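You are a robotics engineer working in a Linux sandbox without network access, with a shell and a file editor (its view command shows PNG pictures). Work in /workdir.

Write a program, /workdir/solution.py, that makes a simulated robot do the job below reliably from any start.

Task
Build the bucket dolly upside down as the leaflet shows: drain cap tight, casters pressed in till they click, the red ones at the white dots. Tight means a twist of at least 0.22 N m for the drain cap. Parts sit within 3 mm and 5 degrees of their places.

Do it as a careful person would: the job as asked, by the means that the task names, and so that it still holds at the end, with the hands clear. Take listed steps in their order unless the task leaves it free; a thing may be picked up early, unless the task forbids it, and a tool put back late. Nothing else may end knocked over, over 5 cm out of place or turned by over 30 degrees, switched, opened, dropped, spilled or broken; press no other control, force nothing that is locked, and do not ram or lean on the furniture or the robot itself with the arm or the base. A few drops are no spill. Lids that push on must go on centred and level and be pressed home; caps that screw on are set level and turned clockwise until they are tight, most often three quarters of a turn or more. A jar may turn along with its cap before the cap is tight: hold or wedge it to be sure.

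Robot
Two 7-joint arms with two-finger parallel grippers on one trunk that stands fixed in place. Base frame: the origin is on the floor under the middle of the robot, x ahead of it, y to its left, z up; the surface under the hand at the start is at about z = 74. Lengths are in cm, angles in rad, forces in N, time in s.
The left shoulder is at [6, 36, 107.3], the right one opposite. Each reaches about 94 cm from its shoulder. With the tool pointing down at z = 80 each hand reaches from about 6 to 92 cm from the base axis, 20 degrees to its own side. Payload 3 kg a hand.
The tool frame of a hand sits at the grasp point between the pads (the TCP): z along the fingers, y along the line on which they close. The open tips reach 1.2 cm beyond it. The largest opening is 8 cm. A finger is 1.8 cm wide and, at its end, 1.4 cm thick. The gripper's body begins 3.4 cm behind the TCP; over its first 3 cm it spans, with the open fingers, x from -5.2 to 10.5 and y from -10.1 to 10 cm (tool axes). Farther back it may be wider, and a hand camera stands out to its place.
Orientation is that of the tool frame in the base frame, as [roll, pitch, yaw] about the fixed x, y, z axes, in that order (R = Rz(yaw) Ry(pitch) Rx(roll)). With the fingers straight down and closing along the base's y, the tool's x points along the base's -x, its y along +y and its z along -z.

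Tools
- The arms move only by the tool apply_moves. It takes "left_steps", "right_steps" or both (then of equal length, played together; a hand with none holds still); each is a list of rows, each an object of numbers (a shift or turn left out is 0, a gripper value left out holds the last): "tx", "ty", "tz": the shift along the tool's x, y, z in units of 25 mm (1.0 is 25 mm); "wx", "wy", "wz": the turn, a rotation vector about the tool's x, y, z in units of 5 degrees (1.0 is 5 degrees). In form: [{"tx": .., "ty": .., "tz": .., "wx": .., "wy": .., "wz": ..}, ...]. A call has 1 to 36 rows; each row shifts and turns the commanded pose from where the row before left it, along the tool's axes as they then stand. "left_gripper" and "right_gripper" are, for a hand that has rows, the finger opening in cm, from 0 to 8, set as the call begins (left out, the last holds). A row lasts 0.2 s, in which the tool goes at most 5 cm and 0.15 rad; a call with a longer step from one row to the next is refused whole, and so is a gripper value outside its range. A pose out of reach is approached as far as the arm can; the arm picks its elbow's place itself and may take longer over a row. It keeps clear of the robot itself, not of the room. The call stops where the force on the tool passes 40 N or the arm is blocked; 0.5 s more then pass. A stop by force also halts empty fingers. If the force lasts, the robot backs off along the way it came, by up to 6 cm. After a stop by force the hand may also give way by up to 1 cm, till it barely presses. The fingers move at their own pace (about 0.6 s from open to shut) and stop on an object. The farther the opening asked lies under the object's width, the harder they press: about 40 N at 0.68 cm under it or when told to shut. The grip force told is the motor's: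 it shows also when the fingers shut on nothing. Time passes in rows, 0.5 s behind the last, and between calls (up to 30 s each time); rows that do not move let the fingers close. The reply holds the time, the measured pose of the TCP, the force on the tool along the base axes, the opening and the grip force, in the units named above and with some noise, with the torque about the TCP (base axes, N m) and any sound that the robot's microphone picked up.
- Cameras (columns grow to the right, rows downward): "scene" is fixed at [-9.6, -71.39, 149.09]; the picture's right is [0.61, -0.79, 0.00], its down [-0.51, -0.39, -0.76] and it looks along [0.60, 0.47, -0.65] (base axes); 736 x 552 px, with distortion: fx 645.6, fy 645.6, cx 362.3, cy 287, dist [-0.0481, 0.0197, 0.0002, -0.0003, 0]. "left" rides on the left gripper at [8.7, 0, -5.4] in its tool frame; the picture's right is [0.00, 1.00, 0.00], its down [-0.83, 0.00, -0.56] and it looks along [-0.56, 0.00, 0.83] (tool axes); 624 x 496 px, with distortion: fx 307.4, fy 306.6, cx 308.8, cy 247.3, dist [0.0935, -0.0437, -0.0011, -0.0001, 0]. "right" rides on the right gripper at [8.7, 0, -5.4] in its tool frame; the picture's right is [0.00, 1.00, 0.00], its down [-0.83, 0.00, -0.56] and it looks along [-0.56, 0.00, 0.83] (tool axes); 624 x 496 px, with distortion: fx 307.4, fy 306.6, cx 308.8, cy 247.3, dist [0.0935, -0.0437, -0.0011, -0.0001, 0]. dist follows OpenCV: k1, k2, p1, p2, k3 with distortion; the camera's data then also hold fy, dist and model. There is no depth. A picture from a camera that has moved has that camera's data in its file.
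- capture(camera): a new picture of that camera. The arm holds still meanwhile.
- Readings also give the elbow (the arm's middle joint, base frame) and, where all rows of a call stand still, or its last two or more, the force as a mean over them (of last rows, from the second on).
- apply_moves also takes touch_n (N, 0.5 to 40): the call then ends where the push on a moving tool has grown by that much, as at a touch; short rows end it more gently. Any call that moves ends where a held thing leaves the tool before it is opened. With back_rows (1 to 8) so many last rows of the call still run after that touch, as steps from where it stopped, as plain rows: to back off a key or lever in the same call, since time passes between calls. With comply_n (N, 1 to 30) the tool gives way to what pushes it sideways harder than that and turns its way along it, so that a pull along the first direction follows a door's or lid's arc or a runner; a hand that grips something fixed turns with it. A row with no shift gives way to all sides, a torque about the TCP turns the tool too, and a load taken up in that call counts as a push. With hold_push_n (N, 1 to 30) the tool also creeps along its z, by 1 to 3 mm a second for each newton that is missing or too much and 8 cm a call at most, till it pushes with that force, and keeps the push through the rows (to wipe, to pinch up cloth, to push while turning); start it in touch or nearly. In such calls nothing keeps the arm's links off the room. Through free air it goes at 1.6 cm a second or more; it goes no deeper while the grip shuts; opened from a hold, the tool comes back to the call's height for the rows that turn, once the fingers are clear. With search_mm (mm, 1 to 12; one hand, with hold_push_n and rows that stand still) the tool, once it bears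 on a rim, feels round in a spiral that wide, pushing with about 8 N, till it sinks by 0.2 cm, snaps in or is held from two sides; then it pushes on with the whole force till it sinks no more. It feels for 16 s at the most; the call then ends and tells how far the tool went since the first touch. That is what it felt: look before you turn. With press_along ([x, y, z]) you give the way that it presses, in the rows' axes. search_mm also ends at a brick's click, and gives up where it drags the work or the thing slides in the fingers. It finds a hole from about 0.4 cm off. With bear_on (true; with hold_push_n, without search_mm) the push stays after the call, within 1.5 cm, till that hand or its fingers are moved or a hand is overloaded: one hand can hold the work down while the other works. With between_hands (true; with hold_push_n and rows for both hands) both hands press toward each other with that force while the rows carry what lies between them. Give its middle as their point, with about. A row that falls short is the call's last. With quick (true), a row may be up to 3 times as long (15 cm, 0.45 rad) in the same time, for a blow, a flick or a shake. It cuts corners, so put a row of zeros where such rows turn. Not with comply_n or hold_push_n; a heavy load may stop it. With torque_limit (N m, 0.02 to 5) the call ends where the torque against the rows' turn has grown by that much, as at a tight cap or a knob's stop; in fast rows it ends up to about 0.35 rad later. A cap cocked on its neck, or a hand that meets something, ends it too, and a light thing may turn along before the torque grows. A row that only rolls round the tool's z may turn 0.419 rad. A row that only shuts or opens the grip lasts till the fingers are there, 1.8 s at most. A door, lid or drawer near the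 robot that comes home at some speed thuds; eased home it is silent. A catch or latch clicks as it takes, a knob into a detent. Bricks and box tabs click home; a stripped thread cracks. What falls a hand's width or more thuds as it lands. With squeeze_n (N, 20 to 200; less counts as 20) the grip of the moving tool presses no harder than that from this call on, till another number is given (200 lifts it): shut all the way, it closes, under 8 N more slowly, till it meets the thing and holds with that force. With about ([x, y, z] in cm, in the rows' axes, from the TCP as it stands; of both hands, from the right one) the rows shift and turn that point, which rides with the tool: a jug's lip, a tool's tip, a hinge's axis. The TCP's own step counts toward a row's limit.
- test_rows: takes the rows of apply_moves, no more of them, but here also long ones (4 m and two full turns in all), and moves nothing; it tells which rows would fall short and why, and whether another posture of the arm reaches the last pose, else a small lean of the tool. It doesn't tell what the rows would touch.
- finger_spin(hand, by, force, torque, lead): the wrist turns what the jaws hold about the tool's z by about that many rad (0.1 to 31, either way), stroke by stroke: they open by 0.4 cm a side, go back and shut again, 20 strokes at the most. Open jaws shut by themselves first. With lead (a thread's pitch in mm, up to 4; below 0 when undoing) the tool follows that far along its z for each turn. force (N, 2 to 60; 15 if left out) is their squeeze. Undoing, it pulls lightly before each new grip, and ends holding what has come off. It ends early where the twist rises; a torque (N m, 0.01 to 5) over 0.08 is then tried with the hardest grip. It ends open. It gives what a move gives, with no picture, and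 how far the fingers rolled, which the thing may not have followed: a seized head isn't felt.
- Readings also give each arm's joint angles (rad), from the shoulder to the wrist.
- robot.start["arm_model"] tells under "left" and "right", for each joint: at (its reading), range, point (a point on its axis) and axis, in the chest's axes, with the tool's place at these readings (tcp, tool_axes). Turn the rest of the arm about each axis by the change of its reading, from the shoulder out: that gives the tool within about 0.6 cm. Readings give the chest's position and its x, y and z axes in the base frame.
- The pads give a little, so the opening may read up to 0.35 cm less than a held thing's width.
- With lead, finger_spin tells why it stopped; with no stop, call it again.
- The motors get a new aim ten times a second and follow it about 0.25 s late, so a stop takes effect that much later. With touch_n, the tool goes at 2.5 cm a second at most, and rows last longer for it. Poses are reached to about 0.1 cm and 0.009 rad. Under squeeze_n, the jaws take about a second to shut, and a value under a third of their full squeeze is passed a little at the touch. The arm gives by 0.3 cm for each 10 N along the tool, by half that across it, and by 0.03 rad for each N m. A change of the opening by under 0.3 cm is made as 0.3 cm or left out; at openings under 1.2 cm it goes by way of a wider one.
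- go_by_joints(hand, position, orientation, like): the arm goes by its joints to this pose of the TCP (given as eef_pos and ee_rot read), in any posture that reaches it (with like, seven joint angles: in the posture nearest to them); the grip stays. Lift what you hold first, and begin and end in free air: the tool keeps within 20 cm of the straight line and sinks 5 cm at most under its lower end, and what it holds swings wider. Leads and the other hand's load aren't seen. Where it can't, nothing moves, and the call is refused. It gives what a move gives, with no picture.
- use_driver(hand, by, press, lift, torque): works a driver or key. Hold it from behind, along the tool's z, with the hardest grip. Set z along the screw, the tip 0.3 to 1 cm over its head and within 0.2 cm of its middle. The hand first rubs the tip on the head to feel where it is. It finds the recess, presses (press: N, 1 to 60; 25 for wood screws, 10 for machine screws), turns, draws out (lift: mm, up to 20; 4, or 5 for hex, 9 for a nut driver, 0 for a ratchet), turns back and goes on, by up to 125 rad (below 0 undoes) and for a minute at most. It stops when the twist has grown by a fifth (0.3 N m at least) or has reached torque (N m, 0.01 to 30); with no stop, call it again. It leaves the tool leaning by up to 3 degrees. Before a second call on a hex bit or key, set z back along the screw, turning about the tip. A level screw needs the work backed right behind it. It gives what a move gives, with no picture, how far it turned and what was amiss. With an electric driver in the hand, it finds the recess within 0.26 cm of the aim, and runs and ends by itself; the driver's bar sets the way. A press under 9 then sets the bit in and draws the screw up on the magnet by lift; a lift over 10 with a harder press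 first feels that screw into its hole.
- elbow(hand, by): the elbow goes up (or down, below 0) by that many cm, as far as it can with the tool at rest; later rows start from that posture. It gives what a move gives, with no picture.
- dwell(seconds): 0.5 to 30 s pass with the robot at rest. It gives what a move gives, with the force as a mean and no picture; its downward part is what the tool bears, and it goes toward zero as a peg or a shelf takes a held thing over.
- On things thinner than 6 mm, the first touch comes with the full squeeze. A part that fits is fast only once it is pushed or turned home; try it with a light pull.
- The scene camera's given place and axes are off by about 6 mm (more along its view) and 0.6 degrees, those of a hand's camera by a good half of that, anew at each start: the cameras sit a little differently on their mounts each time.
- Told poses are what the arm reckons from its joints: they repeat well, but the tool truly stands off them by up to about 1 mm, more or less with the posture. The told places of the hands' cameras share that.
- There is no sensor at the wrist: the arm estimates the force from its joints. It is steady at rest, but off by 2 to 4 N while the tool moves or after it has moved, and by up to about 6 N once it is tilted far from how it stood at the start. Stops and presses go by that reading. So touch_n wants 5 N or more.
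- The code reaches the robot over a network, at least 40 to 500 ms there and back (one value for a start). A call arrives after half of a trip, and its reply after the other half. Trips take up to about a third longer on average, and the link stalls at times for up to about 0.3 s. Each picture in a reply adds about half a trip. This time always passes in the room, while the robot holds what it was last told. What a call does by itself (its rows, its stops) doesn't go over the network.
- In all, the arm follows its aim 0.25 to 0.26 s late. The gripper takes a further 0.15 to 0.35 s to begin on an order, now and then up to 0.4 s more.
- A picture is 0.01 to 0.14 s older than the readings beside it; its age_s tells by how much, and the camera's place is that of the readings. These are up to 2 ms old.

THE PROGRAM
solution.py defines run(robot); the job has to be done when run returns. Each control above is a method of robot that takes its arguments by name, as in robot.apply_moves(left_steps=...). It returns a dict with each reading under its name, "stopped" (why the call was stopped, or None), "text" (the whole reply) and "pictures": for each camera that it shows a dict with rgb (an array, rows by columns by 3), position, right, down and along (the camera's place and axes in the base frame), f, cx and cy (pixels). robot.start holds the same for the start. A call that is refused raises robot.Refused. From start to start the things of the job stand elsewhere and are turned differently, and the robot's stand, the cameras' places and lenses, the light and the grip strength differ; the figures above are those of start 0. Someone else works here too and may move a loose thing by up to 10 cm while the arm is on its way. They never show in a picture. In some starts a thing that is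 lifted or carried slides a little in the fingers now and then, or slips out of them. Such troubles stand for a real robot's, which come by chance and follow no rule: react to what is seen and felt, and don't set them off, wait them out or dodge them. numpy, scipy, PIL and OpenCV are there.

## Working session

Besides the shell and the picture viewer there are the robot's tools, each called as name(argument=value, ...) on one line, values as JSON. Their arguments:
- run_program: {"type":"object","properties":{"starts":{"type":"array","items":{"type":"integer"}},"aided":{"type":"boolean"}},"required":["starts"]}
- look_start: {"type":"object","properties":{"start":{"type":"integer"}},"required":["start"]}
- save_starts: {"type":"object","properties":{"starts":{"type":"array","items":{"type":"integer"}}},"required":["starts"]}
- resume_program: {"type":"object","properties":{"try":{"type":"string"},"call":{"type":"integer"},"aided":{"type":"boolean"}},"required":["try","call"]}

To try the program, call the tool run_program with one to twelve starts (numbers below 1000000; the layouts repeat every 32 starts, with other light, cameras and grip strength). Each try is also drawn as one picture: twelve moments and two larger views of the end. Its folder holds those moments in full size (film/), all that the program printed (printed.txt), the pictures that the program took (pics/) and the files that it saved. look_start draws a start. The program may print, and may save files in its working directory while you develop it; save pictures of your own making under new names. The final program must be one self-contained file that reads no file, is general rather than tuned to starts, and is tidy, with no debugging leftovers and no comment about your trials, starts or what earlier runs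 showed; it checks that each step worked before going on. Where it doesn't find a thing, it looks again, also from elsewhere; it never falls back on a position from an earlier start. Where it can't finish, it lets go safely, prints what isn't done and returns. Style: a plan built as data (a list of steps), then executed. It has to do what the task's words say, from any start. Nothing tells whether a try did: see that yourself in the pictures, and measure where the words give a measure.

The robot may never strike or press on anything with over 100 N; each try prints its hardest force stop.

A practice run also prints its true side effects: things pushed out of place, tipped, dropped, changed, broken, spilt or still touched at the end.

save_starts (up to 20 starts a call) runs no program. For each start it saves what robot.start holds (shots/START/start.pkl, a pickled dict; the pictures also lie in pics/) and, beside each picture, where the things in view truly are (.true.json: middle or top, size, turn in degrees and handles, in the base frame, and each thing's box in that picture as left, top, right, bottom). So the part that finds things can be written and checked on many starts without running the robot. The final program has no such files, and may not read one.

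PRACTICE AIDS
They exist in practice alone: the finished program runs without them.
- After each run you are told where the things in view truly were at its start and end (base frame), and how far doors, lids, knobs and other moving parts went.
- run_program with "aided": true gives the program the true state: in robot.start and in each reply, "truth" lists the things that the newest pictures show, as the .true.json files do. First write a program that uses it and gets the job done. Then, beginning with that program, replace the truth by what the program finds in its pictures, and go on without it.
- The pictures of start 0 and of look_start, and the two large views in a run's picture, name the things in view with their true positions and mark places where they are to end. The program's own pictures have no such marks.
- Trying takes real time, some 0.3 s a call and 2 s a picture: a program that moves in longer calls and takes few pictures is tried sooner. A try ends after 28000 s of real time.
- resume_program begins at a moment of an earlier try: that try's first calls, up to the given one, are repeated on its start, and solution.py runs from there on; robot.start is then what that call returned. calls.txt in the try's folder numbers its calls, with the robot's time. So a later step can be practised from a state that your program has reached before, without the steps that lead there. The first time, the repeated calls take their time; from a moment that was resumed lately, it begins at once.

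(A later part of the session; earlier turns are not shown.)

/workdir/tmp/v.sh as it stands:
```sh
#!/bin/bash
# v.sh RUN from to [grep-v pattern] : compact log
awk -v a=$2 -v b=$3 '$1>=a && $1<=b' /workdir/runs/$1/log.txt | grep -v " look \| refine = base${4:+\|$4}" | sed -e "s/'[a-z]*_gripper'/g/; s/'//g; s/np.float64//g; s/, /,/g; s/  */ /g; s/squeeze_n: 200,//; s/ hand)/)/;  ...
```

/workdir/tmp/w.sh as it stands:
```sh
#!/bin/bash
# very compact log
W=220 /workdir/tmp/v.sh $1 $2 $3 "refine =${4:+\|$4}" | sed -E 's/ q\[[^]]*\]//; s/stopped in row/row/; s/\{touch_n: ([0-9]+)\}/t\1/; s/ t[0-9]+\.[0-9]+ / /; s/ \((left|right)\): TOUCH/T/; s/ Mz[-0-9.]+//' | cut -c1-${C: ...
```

```bash
cd /workdir && cat src/h_skills.py
```

```text
# ------------------------------------------------------------------ taking and setting down

ENTRY, BEYOND = 3.4, 0.15  # a thing comes in this far over its berth, and is aimed this far under it
SQUEEZES = {K_STRAINER: 25}
# A thing that comes down to this height over its seat has found its way in.
ENTERED = {K_STRAINER: 0.9, K_SLEEVE: 1.1, K_CAP: 1.2, K_GASKET: 2.8, K_BUMPER: 2.42, K_RED: 1.0, K_GREY: 1.0}
EMPTY = 0.25  # fingers that shut further than this hold nothing
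HOPS = np.vstack([0 * Z, 0.16 * around(6), 0.33 * around(9)])  # across the fingers' closing, and along it
LONG_HOPS = np.vstack([HOPS[:7] * (1.3, 1.3, 1), [(x, 0, 0) for x in (0.45, -0.45, 0.7, -0.7)], 0.36 * around(8)[[1, 2, 3, 5, 6, 7]] * (1.3, 1, 1),
                       [(x, y, 0) for x in (0.6, -0.6) for y in (0.2, -0.2)]])  # for a caster, which may have swung
# Spreads of a load in the tool's axes: as it was taken, slid along the pads, swung about them, and rolled between them.
FIRM, SLID = (0.08, 0.12, 0.08, 0.015, 0.015, 0.015), (0.6, 0.12, 0.8, 0.015, 0.015, 0.015)
SWUNG, ROLLED = (0.4, 0.12, 0.5, 0.02, 0.15, 0.02), (0.6, 0.15, 0.7, 0.12, 0.15, 0.12)


def marks(thing):
    """A few points of a thing, by which to judge a view of it."""
    return thing.points[::len(thing.points) // 24]


def way_out(tool):
    """The steepest direction along the pads' faces."""
    return unit(Z - tool[2, 1] * tool[:3, 1])


def yielding(tool):
    """The way in which the arm gives to a push from below, being twice as soft along the tool as across it."""
    return (Z + tool[2, 2] * tool[:3, 2]) / 2


def feel(arm, goal, step, force=7, slack=0.3):
    """Creeps to a pose. A touch ends that if it comes within the slack of the pose, or twice at one place."""
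    for _ in range(3):
        before = arm.tool
        if not arm.move(goal, step=step, touch_n=force) or arm.miss(before) < 0.3 or arm.miss(goal) < slack:
            return


def sighted(cell, move):
    """Looks at a thing from over its grasp; tells whether it lies as the move takes it to."""
    arm, thing = move.arm, move.thing
    views = cell.peer(arm, thing.T @ move.grasp, marks(thing), thing, move.wide, 1 + (thing.kind in CASTERS or thing.T[2, 2] < 0.99))
    if thing.berth:
        cell.refit(cell.base, views)
    before = thing.T
    return cell.locate(thing, views) and displacement(thing.kind, before, thing.T) < 0.4


def take(cell, move):
    arm, thing = move.arm, move.thing
    tool = thing.T @ move.grasp
    depth = Relief([thing], cell.table).lift(tool, TIPS, 1.6, move.wide) + 0.5
    entry = shifted(tool, way_out(tool) * np.clip(depth, 1.5, 4.5))
    cell.travel(arm, entry, move.wide)
    arm.settle(entry, 0.1)
    feel(arm, tool, 0.3, 8)
    if arm.miss(tool) > 0.35:
        arm.failures.append((tool, 3))
        raise Mishap(f"the fingers met something on their way to a {thing.kind.name}")
    arm.settle(tool, 0.12)
    off = (inverse(arm.tool) @ tool)[:3, 3]
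    arm.grip(0, SQUEEZES.get(thing.kind, 200))
    if not (-0.45 if move.exact else -0.4 * move.width) < arm.opening - move.width < 0.3:
        arm.failures.append((tool, 1.5))
        arm.grip(move.wide)
        raise Mishap(f"the grasp of a {thing.kind.name} failed")
    cell.things.remove(thing)
    thing.tamped = 0
    arm.load, arm.taken = thing, shifted(inverse(move.grasp), off * (thing.kind not in RINGS, 0, 1))
    arm.inside = arm.taken


def lift(arm):
    """Draws the load gently out of its place."""
    way = arm.held[:3, 2] if arm.held[2, 2] > 0.95 else Z
    arm.load.berth = None
    stopped = arm.move(shifted(arm.tool, 3 * way), step=0.4, touch_n=20)
    if stopped:
        raise Mishap(f"a {arm.load.kind.name} did not come away: {stopped}")


def regard_load(cell, arm, views, in_doubt=False):
    """Notes where a large load has slid or swung between the fingers; a small one finds its way by touch.

    A caster that is held by its axle shows little of a swing, so that is believed only once it has failed to go in.
    """
    kind, others = arm.load.kind, screens(cell.things, arm.held[:3, 3])
    if kind in ROUND:
        return

    def account(kind, inside, spread):
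        found = refine(kind, arm.tool @ inside, views, spread, others, arm.tool[:3, :3])
        return found.rating, inverse(arm.tool) @ found.T

    if kind in CASTERS and abs(arm.inside[1, 1]) < 0.9:
        rating, inside = account(kind, arm.inside, ROLLED)
    else:
        kind = HEAD_ON.get(kind, kind)
        swung = account(kind, arm.inside, SWUNG)
        moved = shifted(arm.taken, apply(swung[1], kind.anchor) - apply(arm.taken, kind.anchor))
        accounts = [(account(kind, arm.taken, FIRM)[0], arm.taken), account(kind, arm.taken, SLID), account(kind, moved, FIRM), swung]
        favours = (0.04, 0.02, 0.02, 0) if in_doubt else (0.3, 0.22, 0.22, 0)
        rating, inside = accounts[np.argmax([rating + favour for (rating, _), favour in zip(accounts, favours)])]
    if rating > DOUBTFUL:
        arm.inside = inside


def aim(cell, move, in_doubt):
    """Looks at the berth and the load from over the berth; gives the tool's pose with the load in place."""
    arm, berth = move.arm, move.berth
    wanted = move.goal @ inverse(move.grasp)
    if berth.host:
        views = cell.peer(arm, plumbed(berth.T @ wanted @ inverse(arm.inside)), berth.T[:3, 3] + 3 * Z + 1.7 * around(12))
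        regard_load(cell, arm, views, in_doubt)
        cell.refit(berth.host, views)
    return berth.T @ wanted @ inverse(arm.inside)


def lower(arm, goal, entered):
    """Lowers the load till it is under a height; while it stands on a rim, it hops a little to each side."""
    closing, caster = unit(goal[:3, 1] * (1, 1, 0)), arm.load.kind in CASTERS
    for hop in (LONG_HOPS if caster else HOPS) @ np.array([np.cross(closing, Z), closing, Z]):
        if hop.any():
            top = raised(arm.tool, 0.6)
            arm.move(top, shifted(goal, hop + (top - goal)[2, 3] * Z), step=0.3)
        feel(arm, shifted(goal, hop), 0.15, slack=entered - goal[2, 3])
        if arm.opening < EMPTY:
            raise Mishap(f"a {arm.load.kind.name} slipped out of the fingers")
        if arm.tool[2, 3] < entered:
            return True
        if caster and abs((arm.tool - goal)[2, 3] - BEYOND - STEM) > 0.45:  # the stem stands on something else than the rim
            break
    return False


def in_hole(cell, arm, berth):
    """Whether the held caster's stem went down its hole and not beside it."""
    regard_load(cell, arm, [arm.look()])
    return np.linalg.norm((arm.held - berth.T)[:3, 3] * (1, 1, 0.7)) < 1.0


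def enter(cell, move):
    """Carries the load to its berth and lowers it till it stands there."""
    arm, kind, berth = move.arm, move.thing.kind, move.berth
    beyond, slack = (BEYOND, ENTERED[kind]) if berth.host else (0.6, 2.0)
    lift(arm)
    for in_doubt in (False, True) + (False,) * (kind in CASTERS):
        goal = aim(cell, move, in_doubt)
        cell.travel(arm, raised(goal, ENTRY))
        arm.settle(raised(goal, ENTRY))
        if lower(arm, raised(goal, -beyond), (berth.T @ move.goal if kind in RINGS else goal)[2, 3] + slack):
            if kind not in CASTERS or not berth.host or in_hole(cell, arm, berth):
                return
        arm.move(raised(arm.tool, 2.5), step=0.5)
    arm.failures.append((goal, 3))
    raise Mishap(f"a {kind.name} does not go into its place")


def ease(arm):
    """Takes the push off the tool."""
    for _ in range(4):
        if arm.force[2] < 4:
            break
        arm.move(shifted(arm.tool, 0.04 * arm.force[2] * yielding(arm.tool)), step=0.3)


def clings(arm, thing):
    """Whether a thing that should have fallen is still seen up at the fingers."""
    return refine(thing.kind, thing.T, [arm.look()], (0.3, 0.3, 0.15, 0.05, 0.05, 0.1)).rating > CONFIRMED / 2


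def let_go(cell, arm, opening, falls=False):
    thing, thing.T = arm.load, arm.held
    cell.things.append(thing)
    arm.load = None
    arm.grip(opening)
    for _ in range(6):
        if not (falls and clings(arm, thing)):
            break
        arm.move(raised(arm.tool, 0.3), arm.tool, arm.tool)
    arm.move(shifted(arm.tool, 3.5 * way_out(arm.tool)), step=0.8)


def set_down(cell, move):
    """Takes the load to a rest on the way."""
    enter(cell, move)
    ease(move.arm)
    let_go(cell, move.arm, move.wide)
    thing = move.thing
    cell.used_rests.append(move.berth.T)
    thing.T = despun(thing.kind, move.berth.T, thing.T)
    cell.locate(thing, cell.peer(move.arm, move.berth.T @ move.goal, marks(thing), thing))


def draw_out(cell, move):
    """Draws a thing over the table under the shut fingertips; it is looked for anew afterwards."""
    arm, thing = move.arm, move.thing
    tool, way = thing.T @ move.grasp, (move.berth.T - thing.T)[:3, 3]
    cell.travel(arm, raised(tool, ENTRY), 0)
    arm.settle(raised(tool, ENTRY), 0.1)
    feel(arm, raised(tool, -0.4), 0.1, 6, 0.7)
    arm.failures.append((tool, 2))
    cell.lose(thing)
    pressed = raised(arm.tool, -0.2)
    arm.move(pressed, shifted(pressed, way), step=0.25, touch_n=22)
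    arm.move(raised(arm.tool, ENTRY), step=0.5)


def make_safe(cell):
    """Empties the hands: a load goes onto the nearest free place, and one that is gone is noted as lost."""
    if any(arm.load for arm in cell.arms):
        cell.call("dwell", seconds=1.5)
    for arm in cell.arms:
        if arm.load and arm.opening < EMPTY:
            arm.load.T, arm.load.berth = arm.held, None
            cell.lost.append(arm.load)
            arm.load = None
        elif arm.load and arm.load.berth:
            ease(arm)
            let_go(cell, arm, arm.opening + 1.3)
        elif arm.load:
            put_away(cell, arm)


def put_away(cell, arm):
    relief, opening = Relief(cell.things, cell.table), arm.opening
    reach = apply(pose(R=arm.tool[:3, :3]) @ arm.inside, arm.load.kind.model.points)
    drop = max(-reach[:, 2].min(), relief.lift(pose(R=arm.tool[:3, :3]), TIPS, 0.2, opening + 1.3) - cell.table + 0.2)
    tools = np.array([pose(spot + drop * Z, R @ arm.tool[:3, :3]) for spot in cell.free_spots(relief, np.zeros(3), 0) for R in spins(8)])
    widths = np.full(len(tools), opening)
    costs = stance_costs(arm, tools, widths, widths + 1.3, relief, 3.0) + 0.03 * np.linalg.norm((tools - arm.tool)[:, :3, 3], axis=1)
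    goal = tools[costs.argmin()]
    try:
        cell.travel(arm, raised(goal, ENTRY))
    except Mishap:
        goal = raised(arm.tool, goal[2, 3] - arm.tool[2, 3])
    feel(arm, raised(goal, -1), 0.2)
    let_go(cell, arm, opening + 1.3)


# ------------------------------------------------------------------ mounting

TAMPING = {K_GASKET: 3.5, K_BUMPER: 3.8}  # the opening at which the fingertips meet a ring's wall
TIGHT = 0.22  # N m


def on_seat(thing, seat):
    """Whether a thing stands in a seat or hangs around it, so that it only has to go down."""
    off, upright = (1.3, 0.7) if thing.kind in RINGS else (0.45, 0.96)
    return np.linalg.norm((thing.T - seat.T)[:2, 3]) < off and thing.T[2, 2] > upright


def seated(cell, arm, thing, seat):
    """Looks whether a thing lies level in its seat, in doubt from more sides; notes where it is."""
    kind = thing.kind
    thing.berth = Berth(inverse(cell.base.T) @ stood(thing.T, seat.T[:3, 3]), cell.base)
    thing.T = thing.berth.T
    views = cell.peer(arm, plumbed(raised(arm.tool, -3)), marks(thing), thing)
    for more, least in ((0, CONFIRMED), (2, DOUBTFUL)):
        views += cell.circle(thing.middle, 18, more, thing, [arm]) if more else []
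        cell.refit(cell.base, views)
        others = screens(cell.others(thing), thing.middle)
        found = max((refine(kind, raised(thing.T, height), views, (0.3, 0.3, 0.4, 0.15, 0.15, 0.2), others) for height in (0, 1.4)),
                    key=lambda found: found.rating)
        if found.rating > least and np.linalg.norm(found.middle - thing.middle) < 0.4 and found.T[2, 2] > 0.99:
            return True
    thing.T, thing.berth = despun(kind, found.T, thing.T), None
    if found.rating < CONFIRMED:
        cell.lose(thing)
    return False


def tamp(cell, thing, seat):
    """Presses a thing that hangs in its seat down with the fingertips, one on its high side; tells whether it is home."""
    tools = poking(seat.T[:3, 3] + (thing.kind.model.points[:, 2].max() + 0.15) * Z)
    relief, openings = Relief(cell.others(thing), cell.table), np.full(len(tools), TAMPING.get(thing.kind, 0))
    costs = np.array([stance_costs(arm, tools, openings, openings, relief, 3.0) + 0.02 * arm.miss(seat.T) for arm in cell.arms])
    costs -= 3 * (tools[:, :3, 1] @ unit(thing.T[:3, 2] * (1, 1, 0))) ** 2
    side, best = np.unravel_index(costs.argmin(), costs.shape)
    arm, goal = cell.arms[side], tools[best]
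    if costs.min() == np.inf:
        raise Mishap(f"there is no way to press the {thing.kind.name} down")
    thing.tamped += 1
    cell.travel(arm, raised(goal, ENTRY + 0.5), openings[0])
    arm.settle(raised(goal, ENTRY + 0.5))
    feel(arm, raised(goal, -0.5), 0.15, 22, 0.7)
    arm.move(raised(arm.tool, ENTRY), step=0.8)
    arm.failures.append((goal, 2))
    return seated(cell, arm, thing, seat)


def drop_in(cell, move):
    """Mounts a thing that only has to lie in or around its seat."""
    arm, thing = move.arm, move.thing
    enter(cell, move)
    arm.move(raised(arm.tool, 0.1))
    if thing.kind in RINGS:
        let_go(cell, arm, max(1.25, move.width + 0.45), falls=True)
    else:
        let_go(cell, arm, move.wide)
    return seated(cell, arm, thing, move.berth)


def free_turn(arm, way):
    """How far the wrist can roll the tool about its z, this way round, in rad."""
    angles = np.arange(1, 60) * 0.1
    strains = arm.strain(np.array([arm.tool @ pose(R=R) for R in turn(way * angles[:, None] * Z)]))
    return 0.1 * np.argmax(np.r_[strains, np.inf] > arm.strain(arm.tool) + 1)


def run_down(arm):
    """One stroke clockwise; tells whether a rising torque ended it."""
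    rows = [{"wz": 1.0}] * min(36, int(np.degrees(free_turn(arm, 1) - 0.5) / 5))
    return bool(arm.play(rows, hold_push_n=20, torque_limit=0.35))


def tighten(arm):
    """Turns on in small steps under a firm push; tells whether the twist came up to well over what is asked."""
    for _ in range(4):
        if arm.force[2] < 21:
            arm.move(raised(arm.tool, -0.04 * (25 - arm.force[2])), step=0.3)
    torques = [arm.torque]
    while len(torques) < 8 and torques[-1] - min(torques) < TIGHT + 0.26:
        arm.play([{"wz": 0.3}, {}])
        torques.append(arm.torque)
    arm.play([{"wz": -0.2}, {}])
    return max(torques[-2:]) - arm.torque > TIGHT + 0.11


def regrip(arm, opening):
    """Takes the cap anew, with the wrist wound back."""
    ease(arm)
    here = arm.tool
    arm.grip(opening)
    back = min(free_turn(arm, -1), 3.7)
    arm.play([{"wz": -np.degrees(back) / 5 / 10}] * 10 + [{}] * 2)
    arm.settle(pose(here[:3, 3], here[:3, :3] @ turn(-back * Z)), 0.1)
    arm.grip(0)


def screw_on(cell, move):
    """Sets the cap on and turns it till it is tight; the push on it keeps the base from turning along."""
    arm, thing = move.arm, move.thing
    if not thing.berth:
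        enter(cell, move)
    thing.berth = Berth(inverse(cell.base.T) @ arm.held, cell.base)
    tight = False
    for _ in range(12):
        if free_turn(arm, 1) < 2.0:
            regrip(arm, move.wide)
        tight = run_down(arm) and tighten(arm)
        if tight:
            break
    ease(arm)
    let_go(cell, arm, move.wide)
    return seated(cell, arm, thing, move.berth) and tight


def swivel(cell, arm, seat):
    """Turns a caster about its stem into the yaw of its seat, the way round that the arm has room for."""
    foot, off = np.r_[seat.T[:2, 3], arm.held[2, 3] + 0.15], seat.T[:3, :3].T @ arm.held[:3, 0]
    relief, openings, ways = Relief(cell.things, cell.table), np.full(24, arm.opening), []
    for angle in np.arctan2(off[1], off[0]) % (2 * np.pi) - np.array([0, 2 * np.pi]):
        way = np.array([pose(foot, R @ seat.T[:3, :3]) for R in turn(np.linspace(angle, 0, 24)[:, None] * Z)]) @ inverse(arm.inside)
        cost = stance_costs(arm, way, openings, openings, relief).clip(0, 20).mean() + 0.5 * abs(angle)
        ways.append((cost, way[::-1][::max(1, int(2 / (abs(angle) + 0.1)))][::-1]))
    arm.move(*min(ways, key=lambda way: way[0])[1], step=1.0, touch_n=15)
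    feel(arm, seat.T @ inverse(arm.inside), 0.1)


def press_in(cell, move):
    """Sets a caster in, turns it as the leaflet shows and presses it till it clicks."""
    arm, thing, seat, clicks = move.arm, move.thing, move.berth, cell.clicks
    if thing.berth:
        swivel(cell, arm, seat)
    else:
        enter(cell, move)
    thing.berth = Berth(inverse(cell.base.T) @ stood(arm.held, seat.T[:3, 3] + 0.25 * Z), cell.base)
    if not move.straight or angle_between(arm.held[:3, 0] * (1, 1, 0), seat.T[:3, 0]) > 0.2:
        ease(arm)
        let_go(cell, arm, move.wide)
        return False
    for step in (0.05,) * 9 + (0.25,):
        if cell.clicks > clicks or arm.move(shifted(arm.tool, -5 * step * yielding(arm.tool)), step=step):
            break
    ease(arm)
    let_go(cell, arm, move.wide)
    if cell.clicks == clicks:
        arm.failures.append((thing.T @ move.grasp, np.inf))
        raise Mishap(f"a {thing.kind.name} did not click")
    thing.berth = seat
    return True


# ------------------------------------------------------------------ the job

@dataclass
class Step:
    task: str
    kind: Kind
    seat: np.ndarray  # in the base's frame
    mount: object  # given the cell and a move whose thing is in the hand, it tells whether that is home


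TRAILING = turn(-np.pi / 2 * Z)  # the way the leaflet shows the casters turned
PLAN = [
    Step("strainer into the drain", K_STRAINER, pose(3.95 * Z), drop_in),
    Step("gasket over the drain", K_GASKET, pose(PLATE * Z), drop_in),
    Step("drain cap screwed tight", K_CAP, pose(4.25 * Z), screw_on),
    *(Step(f"bumper over socket {k + 1}", K_BUMPER, pose(SOCKETS[k] + PLATE * Z), drop_in) for k in range(5)),
    *(Step(f"sleeve into socket {k + 1}", K_SLEEVE, pose(SOCKETS[k] + 3.95 * Z), drop_in) for k in range(5)),
    *(Step(f"red caster into socket {k + 1}", K_RED, pose(SOCKETS[k] + 4.55 * Z, TRAILING), press_in) for k in BRAKED),
    *(Step(f"grey caster into socket {k + 1}", K_GREY, pose(SOCKETS[k] + 4.55 * Z, TRAILING), press_in)
      for k in range(5) if k not in BRAKED),
]
TRIES = 18  # moves and mishaps that one step may take


def get_bearings(cell):
    """Finds the base, tunes the cameras on it and finds everything else."""
    views = cell.survey()
    cell.things, cell.base = [], cell.find_floor(K_BASE, views)
    if not cell.base:
        raise Mishap("the base is not to be seen")
    cell.things = [thing for thing in (cell.base, cell.find_leaflet(views)) if thing]
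    for arm in cell.arms:
        for distance in (30, 22):
            views += cell.circle(cell.base.T[:3, 3] + PLATE * Z, distance, 3, cell.base, [arm], 9)
        own = [view for view in views if view.hand == arm.side and view.shows(cell.base.points).mean() > 0.4]
        poses = [refine(K_BASE, cell.base.T, [view], (0.5, 0.5, 0.01, 1e-4, 1e-4, 0.02)).T for view in own]
        cell.base.T, arm.correction = calibrate(BASE, poses, own, arm.correction)
        for view in views:
            if view.hand == arm.side:
                view.correct(arm.correction)
        if min(support(BASE, cell.base.T, [view]) for view in own) < CONFIRMED:
            raise Mishap("the base did not stay where it was")
        arm.offset = arm.offset @ finger_offset(own)
    cell.things = [thing for thing in (cell.base, cell.find_leaflet(views)) if thing]
    for kind in (K_CASTER_RACK, K_SLEEVE_RACK):
        cell.things += filter(None, [cell.find_floor(kind, views[:8])])
    if len(cell.things) < 4:
        raise Mishap("a rack or the leaflet is not to be seen")
    for kind in STOCK:
        cell.take_stock(kind, views[:8] + views[8::3], False)
    cell.seek()
    cell.note_span()
    return True


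def cheapest(moves):
    return min((move for move in moves if move.cost < np.inf), key=lambda move: move.cost, default=None)


def move_aside(cell, thing):
    return cheapest([Planner(cell, thing).roundabout(next_seat(cell, thing.kind), 10)])


def is_slotted(cell, thing):
    """Whether a thing stands in a hole of the base or a rack."""
    return thing.berth or thing.T[2, 2] > 0.95 and thing.T[2, 3] < floor_heights(thing.T[None, :3, 3], cell.things, cell.table)[0] - 0.5


def choose(cell, kind, seat):
    """The next move toward getting a thing of this kind into a seat; whatever lies on the seat comes first."""
    things = [thing for thing in cell.loose if np.linalg.norm((thing.middle - seat.T[:3, 3])[:2]) < 5 and thing.middle[2] > cell.table + PLATE]
    if any(thing.kind is not kind for thing in things):
        return cheapest(filter(None, (move_aside(cell, thing) for thing in things))) or cheapest([Planner(cell, things[0]).dragging()])
    planners = [Planner(cell, thing) for thing in things or cell.loose if thing.kind is kind]
    move = cheapest(planner.direct(seat) for planner in planners)
    if not move or move.cost > HANDLING * (1 + (kind in CASTERS)) and not move.thing.berth:
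        move = cheapest(planner.roundabout(seat, 10 * bool(planner.thing.berth)) for planner in planners)
    for thing in [] if move else [planner.thing for planner in planners]:
        near = sorted((other for other in cell.loose if other is not thing), key=lambda other: np.linalg.norm(other.middle - thing.middle))
        near = [other for other in near if np.linalg.norm([thing.middle, seat.T[:3, 3]] - other.middle, axis=1).min() < 14]
        if not move and near and Planner(cell, thing, ignored=near).roundabout(seat).cost < np.inf:
            move = next(filter(None, (move_aside(cell, other) for other in near)), None)
    return move or cheapest(planner.dragging() for planner in planners if not is_slotted(cell, planner.thing))


def next_seat(cell, kind):
    done = sum(thing.home and thing.kind is kind for thing in cell.things)
    return Berth([step.seat for step in PLAN if step.kind is kind][done], cell.base)


def bring_on(cell, move):
    """Makes a move that ends short of the seat."""
    if move.width:
        take(cell, move)
        set_down(cell, move)
    else:
        draw_out(cell, move)


def lay_out(cell):
    """Moves a thing that the mounted parts would shut in to a free place; tells whether there is none such."""
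    if cell.lost:
        cell.seek()
    foreseen = [Thing(step.kind, cell.base.T @ step.seat) for step in PLAN]
    for thing in cell.loose:
        earlier = foreseen[:max(i for i, step in enumerate(PLAN) if step.kind is thing.kind)]
        earlier = [other for other in earlier if other.kind is not thing.kind or thing.kind is K_GREY]
        now, later = Planner(cell, thing), Planner(cell, thing, earlier).take.min()
        shut_in = later == np.inf and Planner(cell, thing, earlier, cell.loose).take.min() == np.inf
        if shut_in or later > now.take.min() + HANDLING:
            move = cheapest([now.roundabout(next_seat(cell, thing.kind), 6)])
            if not move and shut_in and not is_slotted(cell, thing):
                move = cheapest([now.dragging()])
            if move:
                if sighted(cell, move):
                    bring_on(cell, move)
                return False
    return True


def carry_out(cell, step):
    """Makes one move toward the end of a step; tells whether that is reached."""
    for _ in range(2):
        if cell.lost or not any(thing.kind is step.kind for thing in cell.loose):
            cell.seek()
    things, seat = [thing for thing in cell.loose if thing.kind is step.kind], Berth(step.seat, cell.base)
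    if not things:
        raise Impasse(f"no {step.kind.name} is to be seen")
    for thing in things:
        if on_seat(thing, seat):
            thing.berth = Berth(inverse(cell.base.T) @ thing.T, cell.base)
            if thing.kind in ROUND and (thing.tamped < 3 or not choose(cell, step.kind, seat)):
                thing.home = tamp(cell, thing, seat)
                return thing.home
    move = choose(cell, step.kind, seat)
    if not move:
        cell.lose(things[0])
        raise Mishap(f"there is no way to take a {step.kind.name}")
    if not sighted(cell, move):
        return False
    if move.berth is not seat:
        bring_on(cell, move)
        return False
    take(cell, move)
    move.thing.home = step.mount(cell, move)
    return move.thing.home


def persist(cell, tries, action, *arguments):
    """Repeats an action, with empty hands each time, till it tells of success; tells whether it did."""
    cell.used_rests = []
    for _ in range(tries):
        try:
            make_safe(cell)
            if action(cell, *arguments):
                return True
        except (Mishap, ValueError) as mishap:  # the latter comes from a fit that has nothing to go by
            print(f"Mishap: {mishap}.")
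            if isinstance(mishap, Impasse):
                break
    return False


def withdraw(cell):
    for arm in cell.arms:
        cell.park(arm, RESTING)
    return True


def run(robot):
    cell, undone = Cell(robot), list(PLAN)
    if persist(cell, 3, get_bearings):
        persist(cell, TRIES, lay_out)
        while undone and persist(cell, TRIES, carry_out, undone[0]):
            undone.pop(0)
    persist(cell, 3, withdraw)
    print("Not done: " + "; ".join(step.task for step in undone) if undone else "The dolly is built.")
```

```bash
cd /workdir && C=220 tmp/w.sh 039_start58 94 116; sed -n 165,210p runs/039_start58/log.txt | cut -c1-260
```

```text
 94 refit = [67.96,4.07,74.0] up[-0.0,0.0,1.0] yaw-0.0 s0.69
 94 seated = True
 94 carry_out: ===== gasket over the drain real 312s cpu 80s
 94 sighted: gasket at [ 68.9 -43.2 74.4] right cost 1.7 w0.75/2.05 lean 0,0 -> base [68. 4.1 77.4]
 95 . r17 {g: 2.05} p[68.28,-45.0,81.56] F[-0.1,0.5,1.2] w2.04 
 96 locate = True gasket r0.79 [68.91,-43.19,74.0] up[0.0,-0.0,1.0] yaw-2.3 TRUTH d[0.01,0.11,-0.0] tilt0 yaw134.0
 96 sighted = True
 96 take: 
 97 . r5 {g: 2.05} p[68.38,-44.87,76.74] F[0.5,0.8,3.0] w2.04 
 98 . r1 p[68.37,-44.96,76.91] F[-1.3,0.2,3.1] w2.04 
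 99 . r6 t8 p[68.39,-44.97,75.3] F[-2.7,-0.6,0.0] w2.04 
 100 . r1 {g: 0.0} p[68.41,-44.97,75.34] F[-2.2,-0.6,0.3] w0.7 
 100 enter: 
 101 . r8 t20 p[68.33,-44.97,78.29] F[-0.1,1.4,1.3] w0.7 
 102 . r28 p[68.82,2.42,88.89] F[-1.3,1.6,1.2] w0.7 
 103 regard_load: PRIOR d[-0.1,0.15,-0.01] tilt1 yaw-180.0
 103 regard_load = in tool: d[0. 0. 0.] [0. 0. 0.]
 103 refit = [68.0,4.04,74.0] up[-0.0,0.0,1.0] yaw-0.0 s0.72
 103 aim = [68.9,2.48,78.82] up[0.0,-0.0,-1.0] yaw-150.0 HELD d[-0.1,0.15,-0.01] tilt1 yaw-180.0
 104 . r7 p[68.96,2.36,82.08] F[-0.5,-0.8,2.5] w0.7 
 105 . r1 p[68.97,2.36,82.1] F[-0.5,-1.0,2.7] w0.7 
 106 . r1 p[68.87,2.43,82.21] F[0.6,-1.0,1.0] w0.7 
 107 . r1 p[68.86,2.43,82.19] F[0.4,-1.0,0.9] w0.7 
 108 . r1 p[69.01,2.39,82.11] F[1.0,-1.2,1.6] w0.7 
 109 . r24 t7 p[69.05,2.44,81.52] F[0.0,0.6,0.8] w0.67 row 9T 
 110 . r1 p[69.03,2.45,81.63] F[0.1,-0.2,0.2] w0.67 
 111 . r1 {g: 1.25} p[69.03,2.46,81.62] F[0.1,-0.2,0.1] w1.29 
 112 clings = False
 113 . r5 p[69.02,2.49,85.07] F[-2.3,0.5,1.6] w1.29 
 114 . r4 p[69.06,6.45,92.1] F[-0.3,1.1,2.0] w1.29 
 115 refit = [68.01,4.06,74.0] up[-0.0,0.0,1.0] yaw-0.0 s0.72
 115 seated = True
 115 carry_out: ===== drain cap screwed tight real 344s cpu 81s
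 115 sighted: drain cap at [ 92.4 -34.1 75.8] right cost 10.2 w4.18/5.48 lean 22,22 -> table [ 75. -32.9 74. ]
 116 . r13 {g: 5.48} p[92.0,-34.24,86.66] F[-1.8,1.6,1.3] w5.49 
  94    look right [70.8  6.9 87.5]
  94    refit = [67.96, 4.07, 74.0] up[-0.0, 0.0, 1.0] yaw-0.0 s0.69
  94    refine = strainer r0.69 [68.4, 4.12, 77.73] up[-0.11, 0.0, 0.99] yaw20.6 TRUTH d[0.28, 0.12, -0.32] tilt0 yaw33.0 moved [ 0.44  0.04 -0.21] [ 0.3 -6.1 -9.3]
  94    refine = strainer r0.65 [67.97, 4.37, 78.17] up[-0.0, -0.15, 0.99] yaw18.7 TRUTH d[-0.03, 0.2, 0.12] tilt0 yaw33.0 moved [ 0.01  0.29 -1.17] [  8.5   0.7 -10.9]
  94   seated = True
  94  carry_out: ===== gasket over the drain  real 312s cpu 80s
  94   sighted: gasket at [ 68.9 -43.2  74.4] right cost 1.7 w0.75/2.05 lean 0,0 -> base [68.   4.1 77.4]
  95    . r17 {'right_gripper': 2.05} p[68.28, -45.0, 81.56] F[-0.1, 0.5, 1.2] Mz0.07 w2.04 t307.6 q[-0.1,0.6,-0.0,1.9,0.0,0.6,0.1]  
  96    look right [ 68.3 -44.9  81.6]
  96     refine = gasket r0.79 [68.9, -43.19, 74.01] up[0.0, -0.0, 1.0] yaw-2.3 TRUTH d[0.0, 0.11, 0.01] tilt0 yaw134.0 moved [0.02 0.01 0.01] [-0. -0. -0.]
  96    locate = True gasket r0.79 [68.91, -43.19, 74.0] up[0.0, -0.0, 1.0] yaw-2.3 TRUTH d[0.01, 0.11, -0.0] tilt0 yaw134.0
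  96   sighted = True
  96   take: 
  97    . r5 {'right_gripper': 2.05} p[68.38, -44.87, 76.74] F[0.5, 0.8, 3.0] Mz0.18 w2.04 t310.5 q[-0.1,0.7,-0.0,1.9,0.0,0.6,0.1]  
  98    . r1  p[68.37, -44.96, 76.91] F[-1.3, 0.2, 3.1] Mz0.1 w2.04 t311.9   
  99    . r6 {'touch_n': 8} p[68.39, -44.97, 75.3] F[-2.7, -0.6, 0.0] Mz-0.01 w2.04 t314.0   
 100    . r1 {'squeeze_n': 200, 'right_gripper': 0.0} p[68.41, -44.97, 75.34] F[-2.2, -0.6, 0.3] Mz-0.02 w0.7 t315.6   
 100   enter: 
 101    . r8 {'touch_n': 20} p[68.33, -44.97, 78.29] F[-0.1, 1.4, 1.3] Mz-0.04 w0.7 t318.2   
 102     . r28  p[68.82, 2.42, 88.89] F[-1.3, 1.6, 1.2] Mz-0.02 w0.7 t324.9 q[0.4,0.8,0.2,1.4,-0.2,1.0,0.1]  
 103     look right [68.8  2.5 89. ]
 103     regard_load: PRIOR d[-0.1, 0.15, -0.01] tilt1 yaw-180.0
 103     regard_load = in tool: d[0. 0. 0.] [0. 0. 0.]
 103     refit = [68.0, 4.04, 74.0] up[-0.0, 0.0, 1.0] yaw-0.0 s0.72
 103    aim = [68.9, 2.48, 78.82] up[0.0, -0.0, -1.0] yaw-150.0 HELD d[-0.1, 0.15, -0.01] tilt1 yaw-180.0
 104    . r7  p[68.96, 2.36, 82.08] F[-0.5, -0.8, 2.5] Mz0.14 w0.7 t328.3 q[0.4,0.9,0.2,1.3,-0.2,0.9,0.1]  
 105    . r1  p[68.97, 2.36, 82.1] F[-0.5, -1.0, 2.7] Mz0.14 w0.7 t329.4   
 106    . r1  p[68.87, 2.43, 82.21] F[0.6, -1.0, 1.0] Mz0.12 w0.7 t330.6   
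 107    . r1  p[68.86, 2.43, 82.19] F[0.4, -1.0, 0.9] Mz0.12 w0.7 t331.7   
 108    . r1  p[69.01, 2.39, 82.11] F[1.0, -1.2, 1.6] Mz0.2 w0.7 t332.9   
 109    . r24 {'touch_n': 7} p[69.05, 2.44, 81.52] F[0.0, 0.6, 0.8] Mz0.27 w0.67 t335.5  stopped in row 9 (right hand): TOUCH 
 110   . r1  p[69.03, 2.45, 81.63] F[0.1, -0.2, 0.2] Mz0.15 w0.67 t336.7   
 111   . r1 {'squeeze_n': 200, 'right_gripper': 1.25} p[69.03, 2.46, 81.62] F[0.1, -0.2, 0.1] Mz0.15 w1.29 t338.6   
 112    look right [69.   2.5 81.7]
 112    refine = gasket r0.07 [67.98, 3.31, 80.16] up[-0.04, 0.07, 1.0] yaw44.6 TRUTH d[-0.03, -0.76, 2.75] tilt0 yaw-152.0 moved [-0.12 -0.76 -0.17] [-4.1 -2.6 -0.3]
 112   clings = False
 113   . r5  p[69.02, 2.49, 85.07] F[-2.3, 0.5, 1.6] Mz0.0 w1.29 t341.2 q[0.4,0.9,0.2,1.4,-0.2,0.9,0.1]  
 114    . r4  p[69.06, 6.45, 92.1] F[-0.3, 1.1, 2.0] Mz-0.02 w1.29 t343.1 q[0.5,0.9,0.2,1.2,-0.2,1.1,0.1]  
 115    look right [69.   6.5 92.2]
 115    refit = [68.01, 4.06, 74.0] up[-0.0, 0.0, 1.0] yaw-0.0 s0.72
 115    refine = gasket r0.76 [68.07, 4.09, 77.5] up[-0.13, 0.05, 0.99] yaw53.6 TRUTH d[0.03, 0.02, 0.09] tilt0 yaw-152.0 moved [0.06 0.04 0.06] [-3.3 -7.1  8.5]
 115    refine = gasket r0.70 [68.01, 4.11, 78.27] up[-0.22, -0.05, 0.97] yaw31.5 TRUTH d[-0.07, -0.01, 0.86] tilt0 yaw-152.0 moved [ 0.    0.06 -0.57] [  4.6 -12.5 -13.9]
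 115   seated = True
 115  carry_out: ===== drain cap screwed tight  real 344s cpu 81s
 115   sighted: drain cap at [ 92.4 -34.1  75.8] right cost 10.2 w4.18/5.48 lean 22,22 -> table [ 75.  -32.9  74. ]
 116    . r13 {'right_gripper': 5.48} p[92.0, -34.24, 86.66] F[-1.8, 1.6, 1.3] Mz-0.01 w5.49 t348.1 q[-0.0,1.1,0.0,0.9,-0.1,0.7,0.0]  
```

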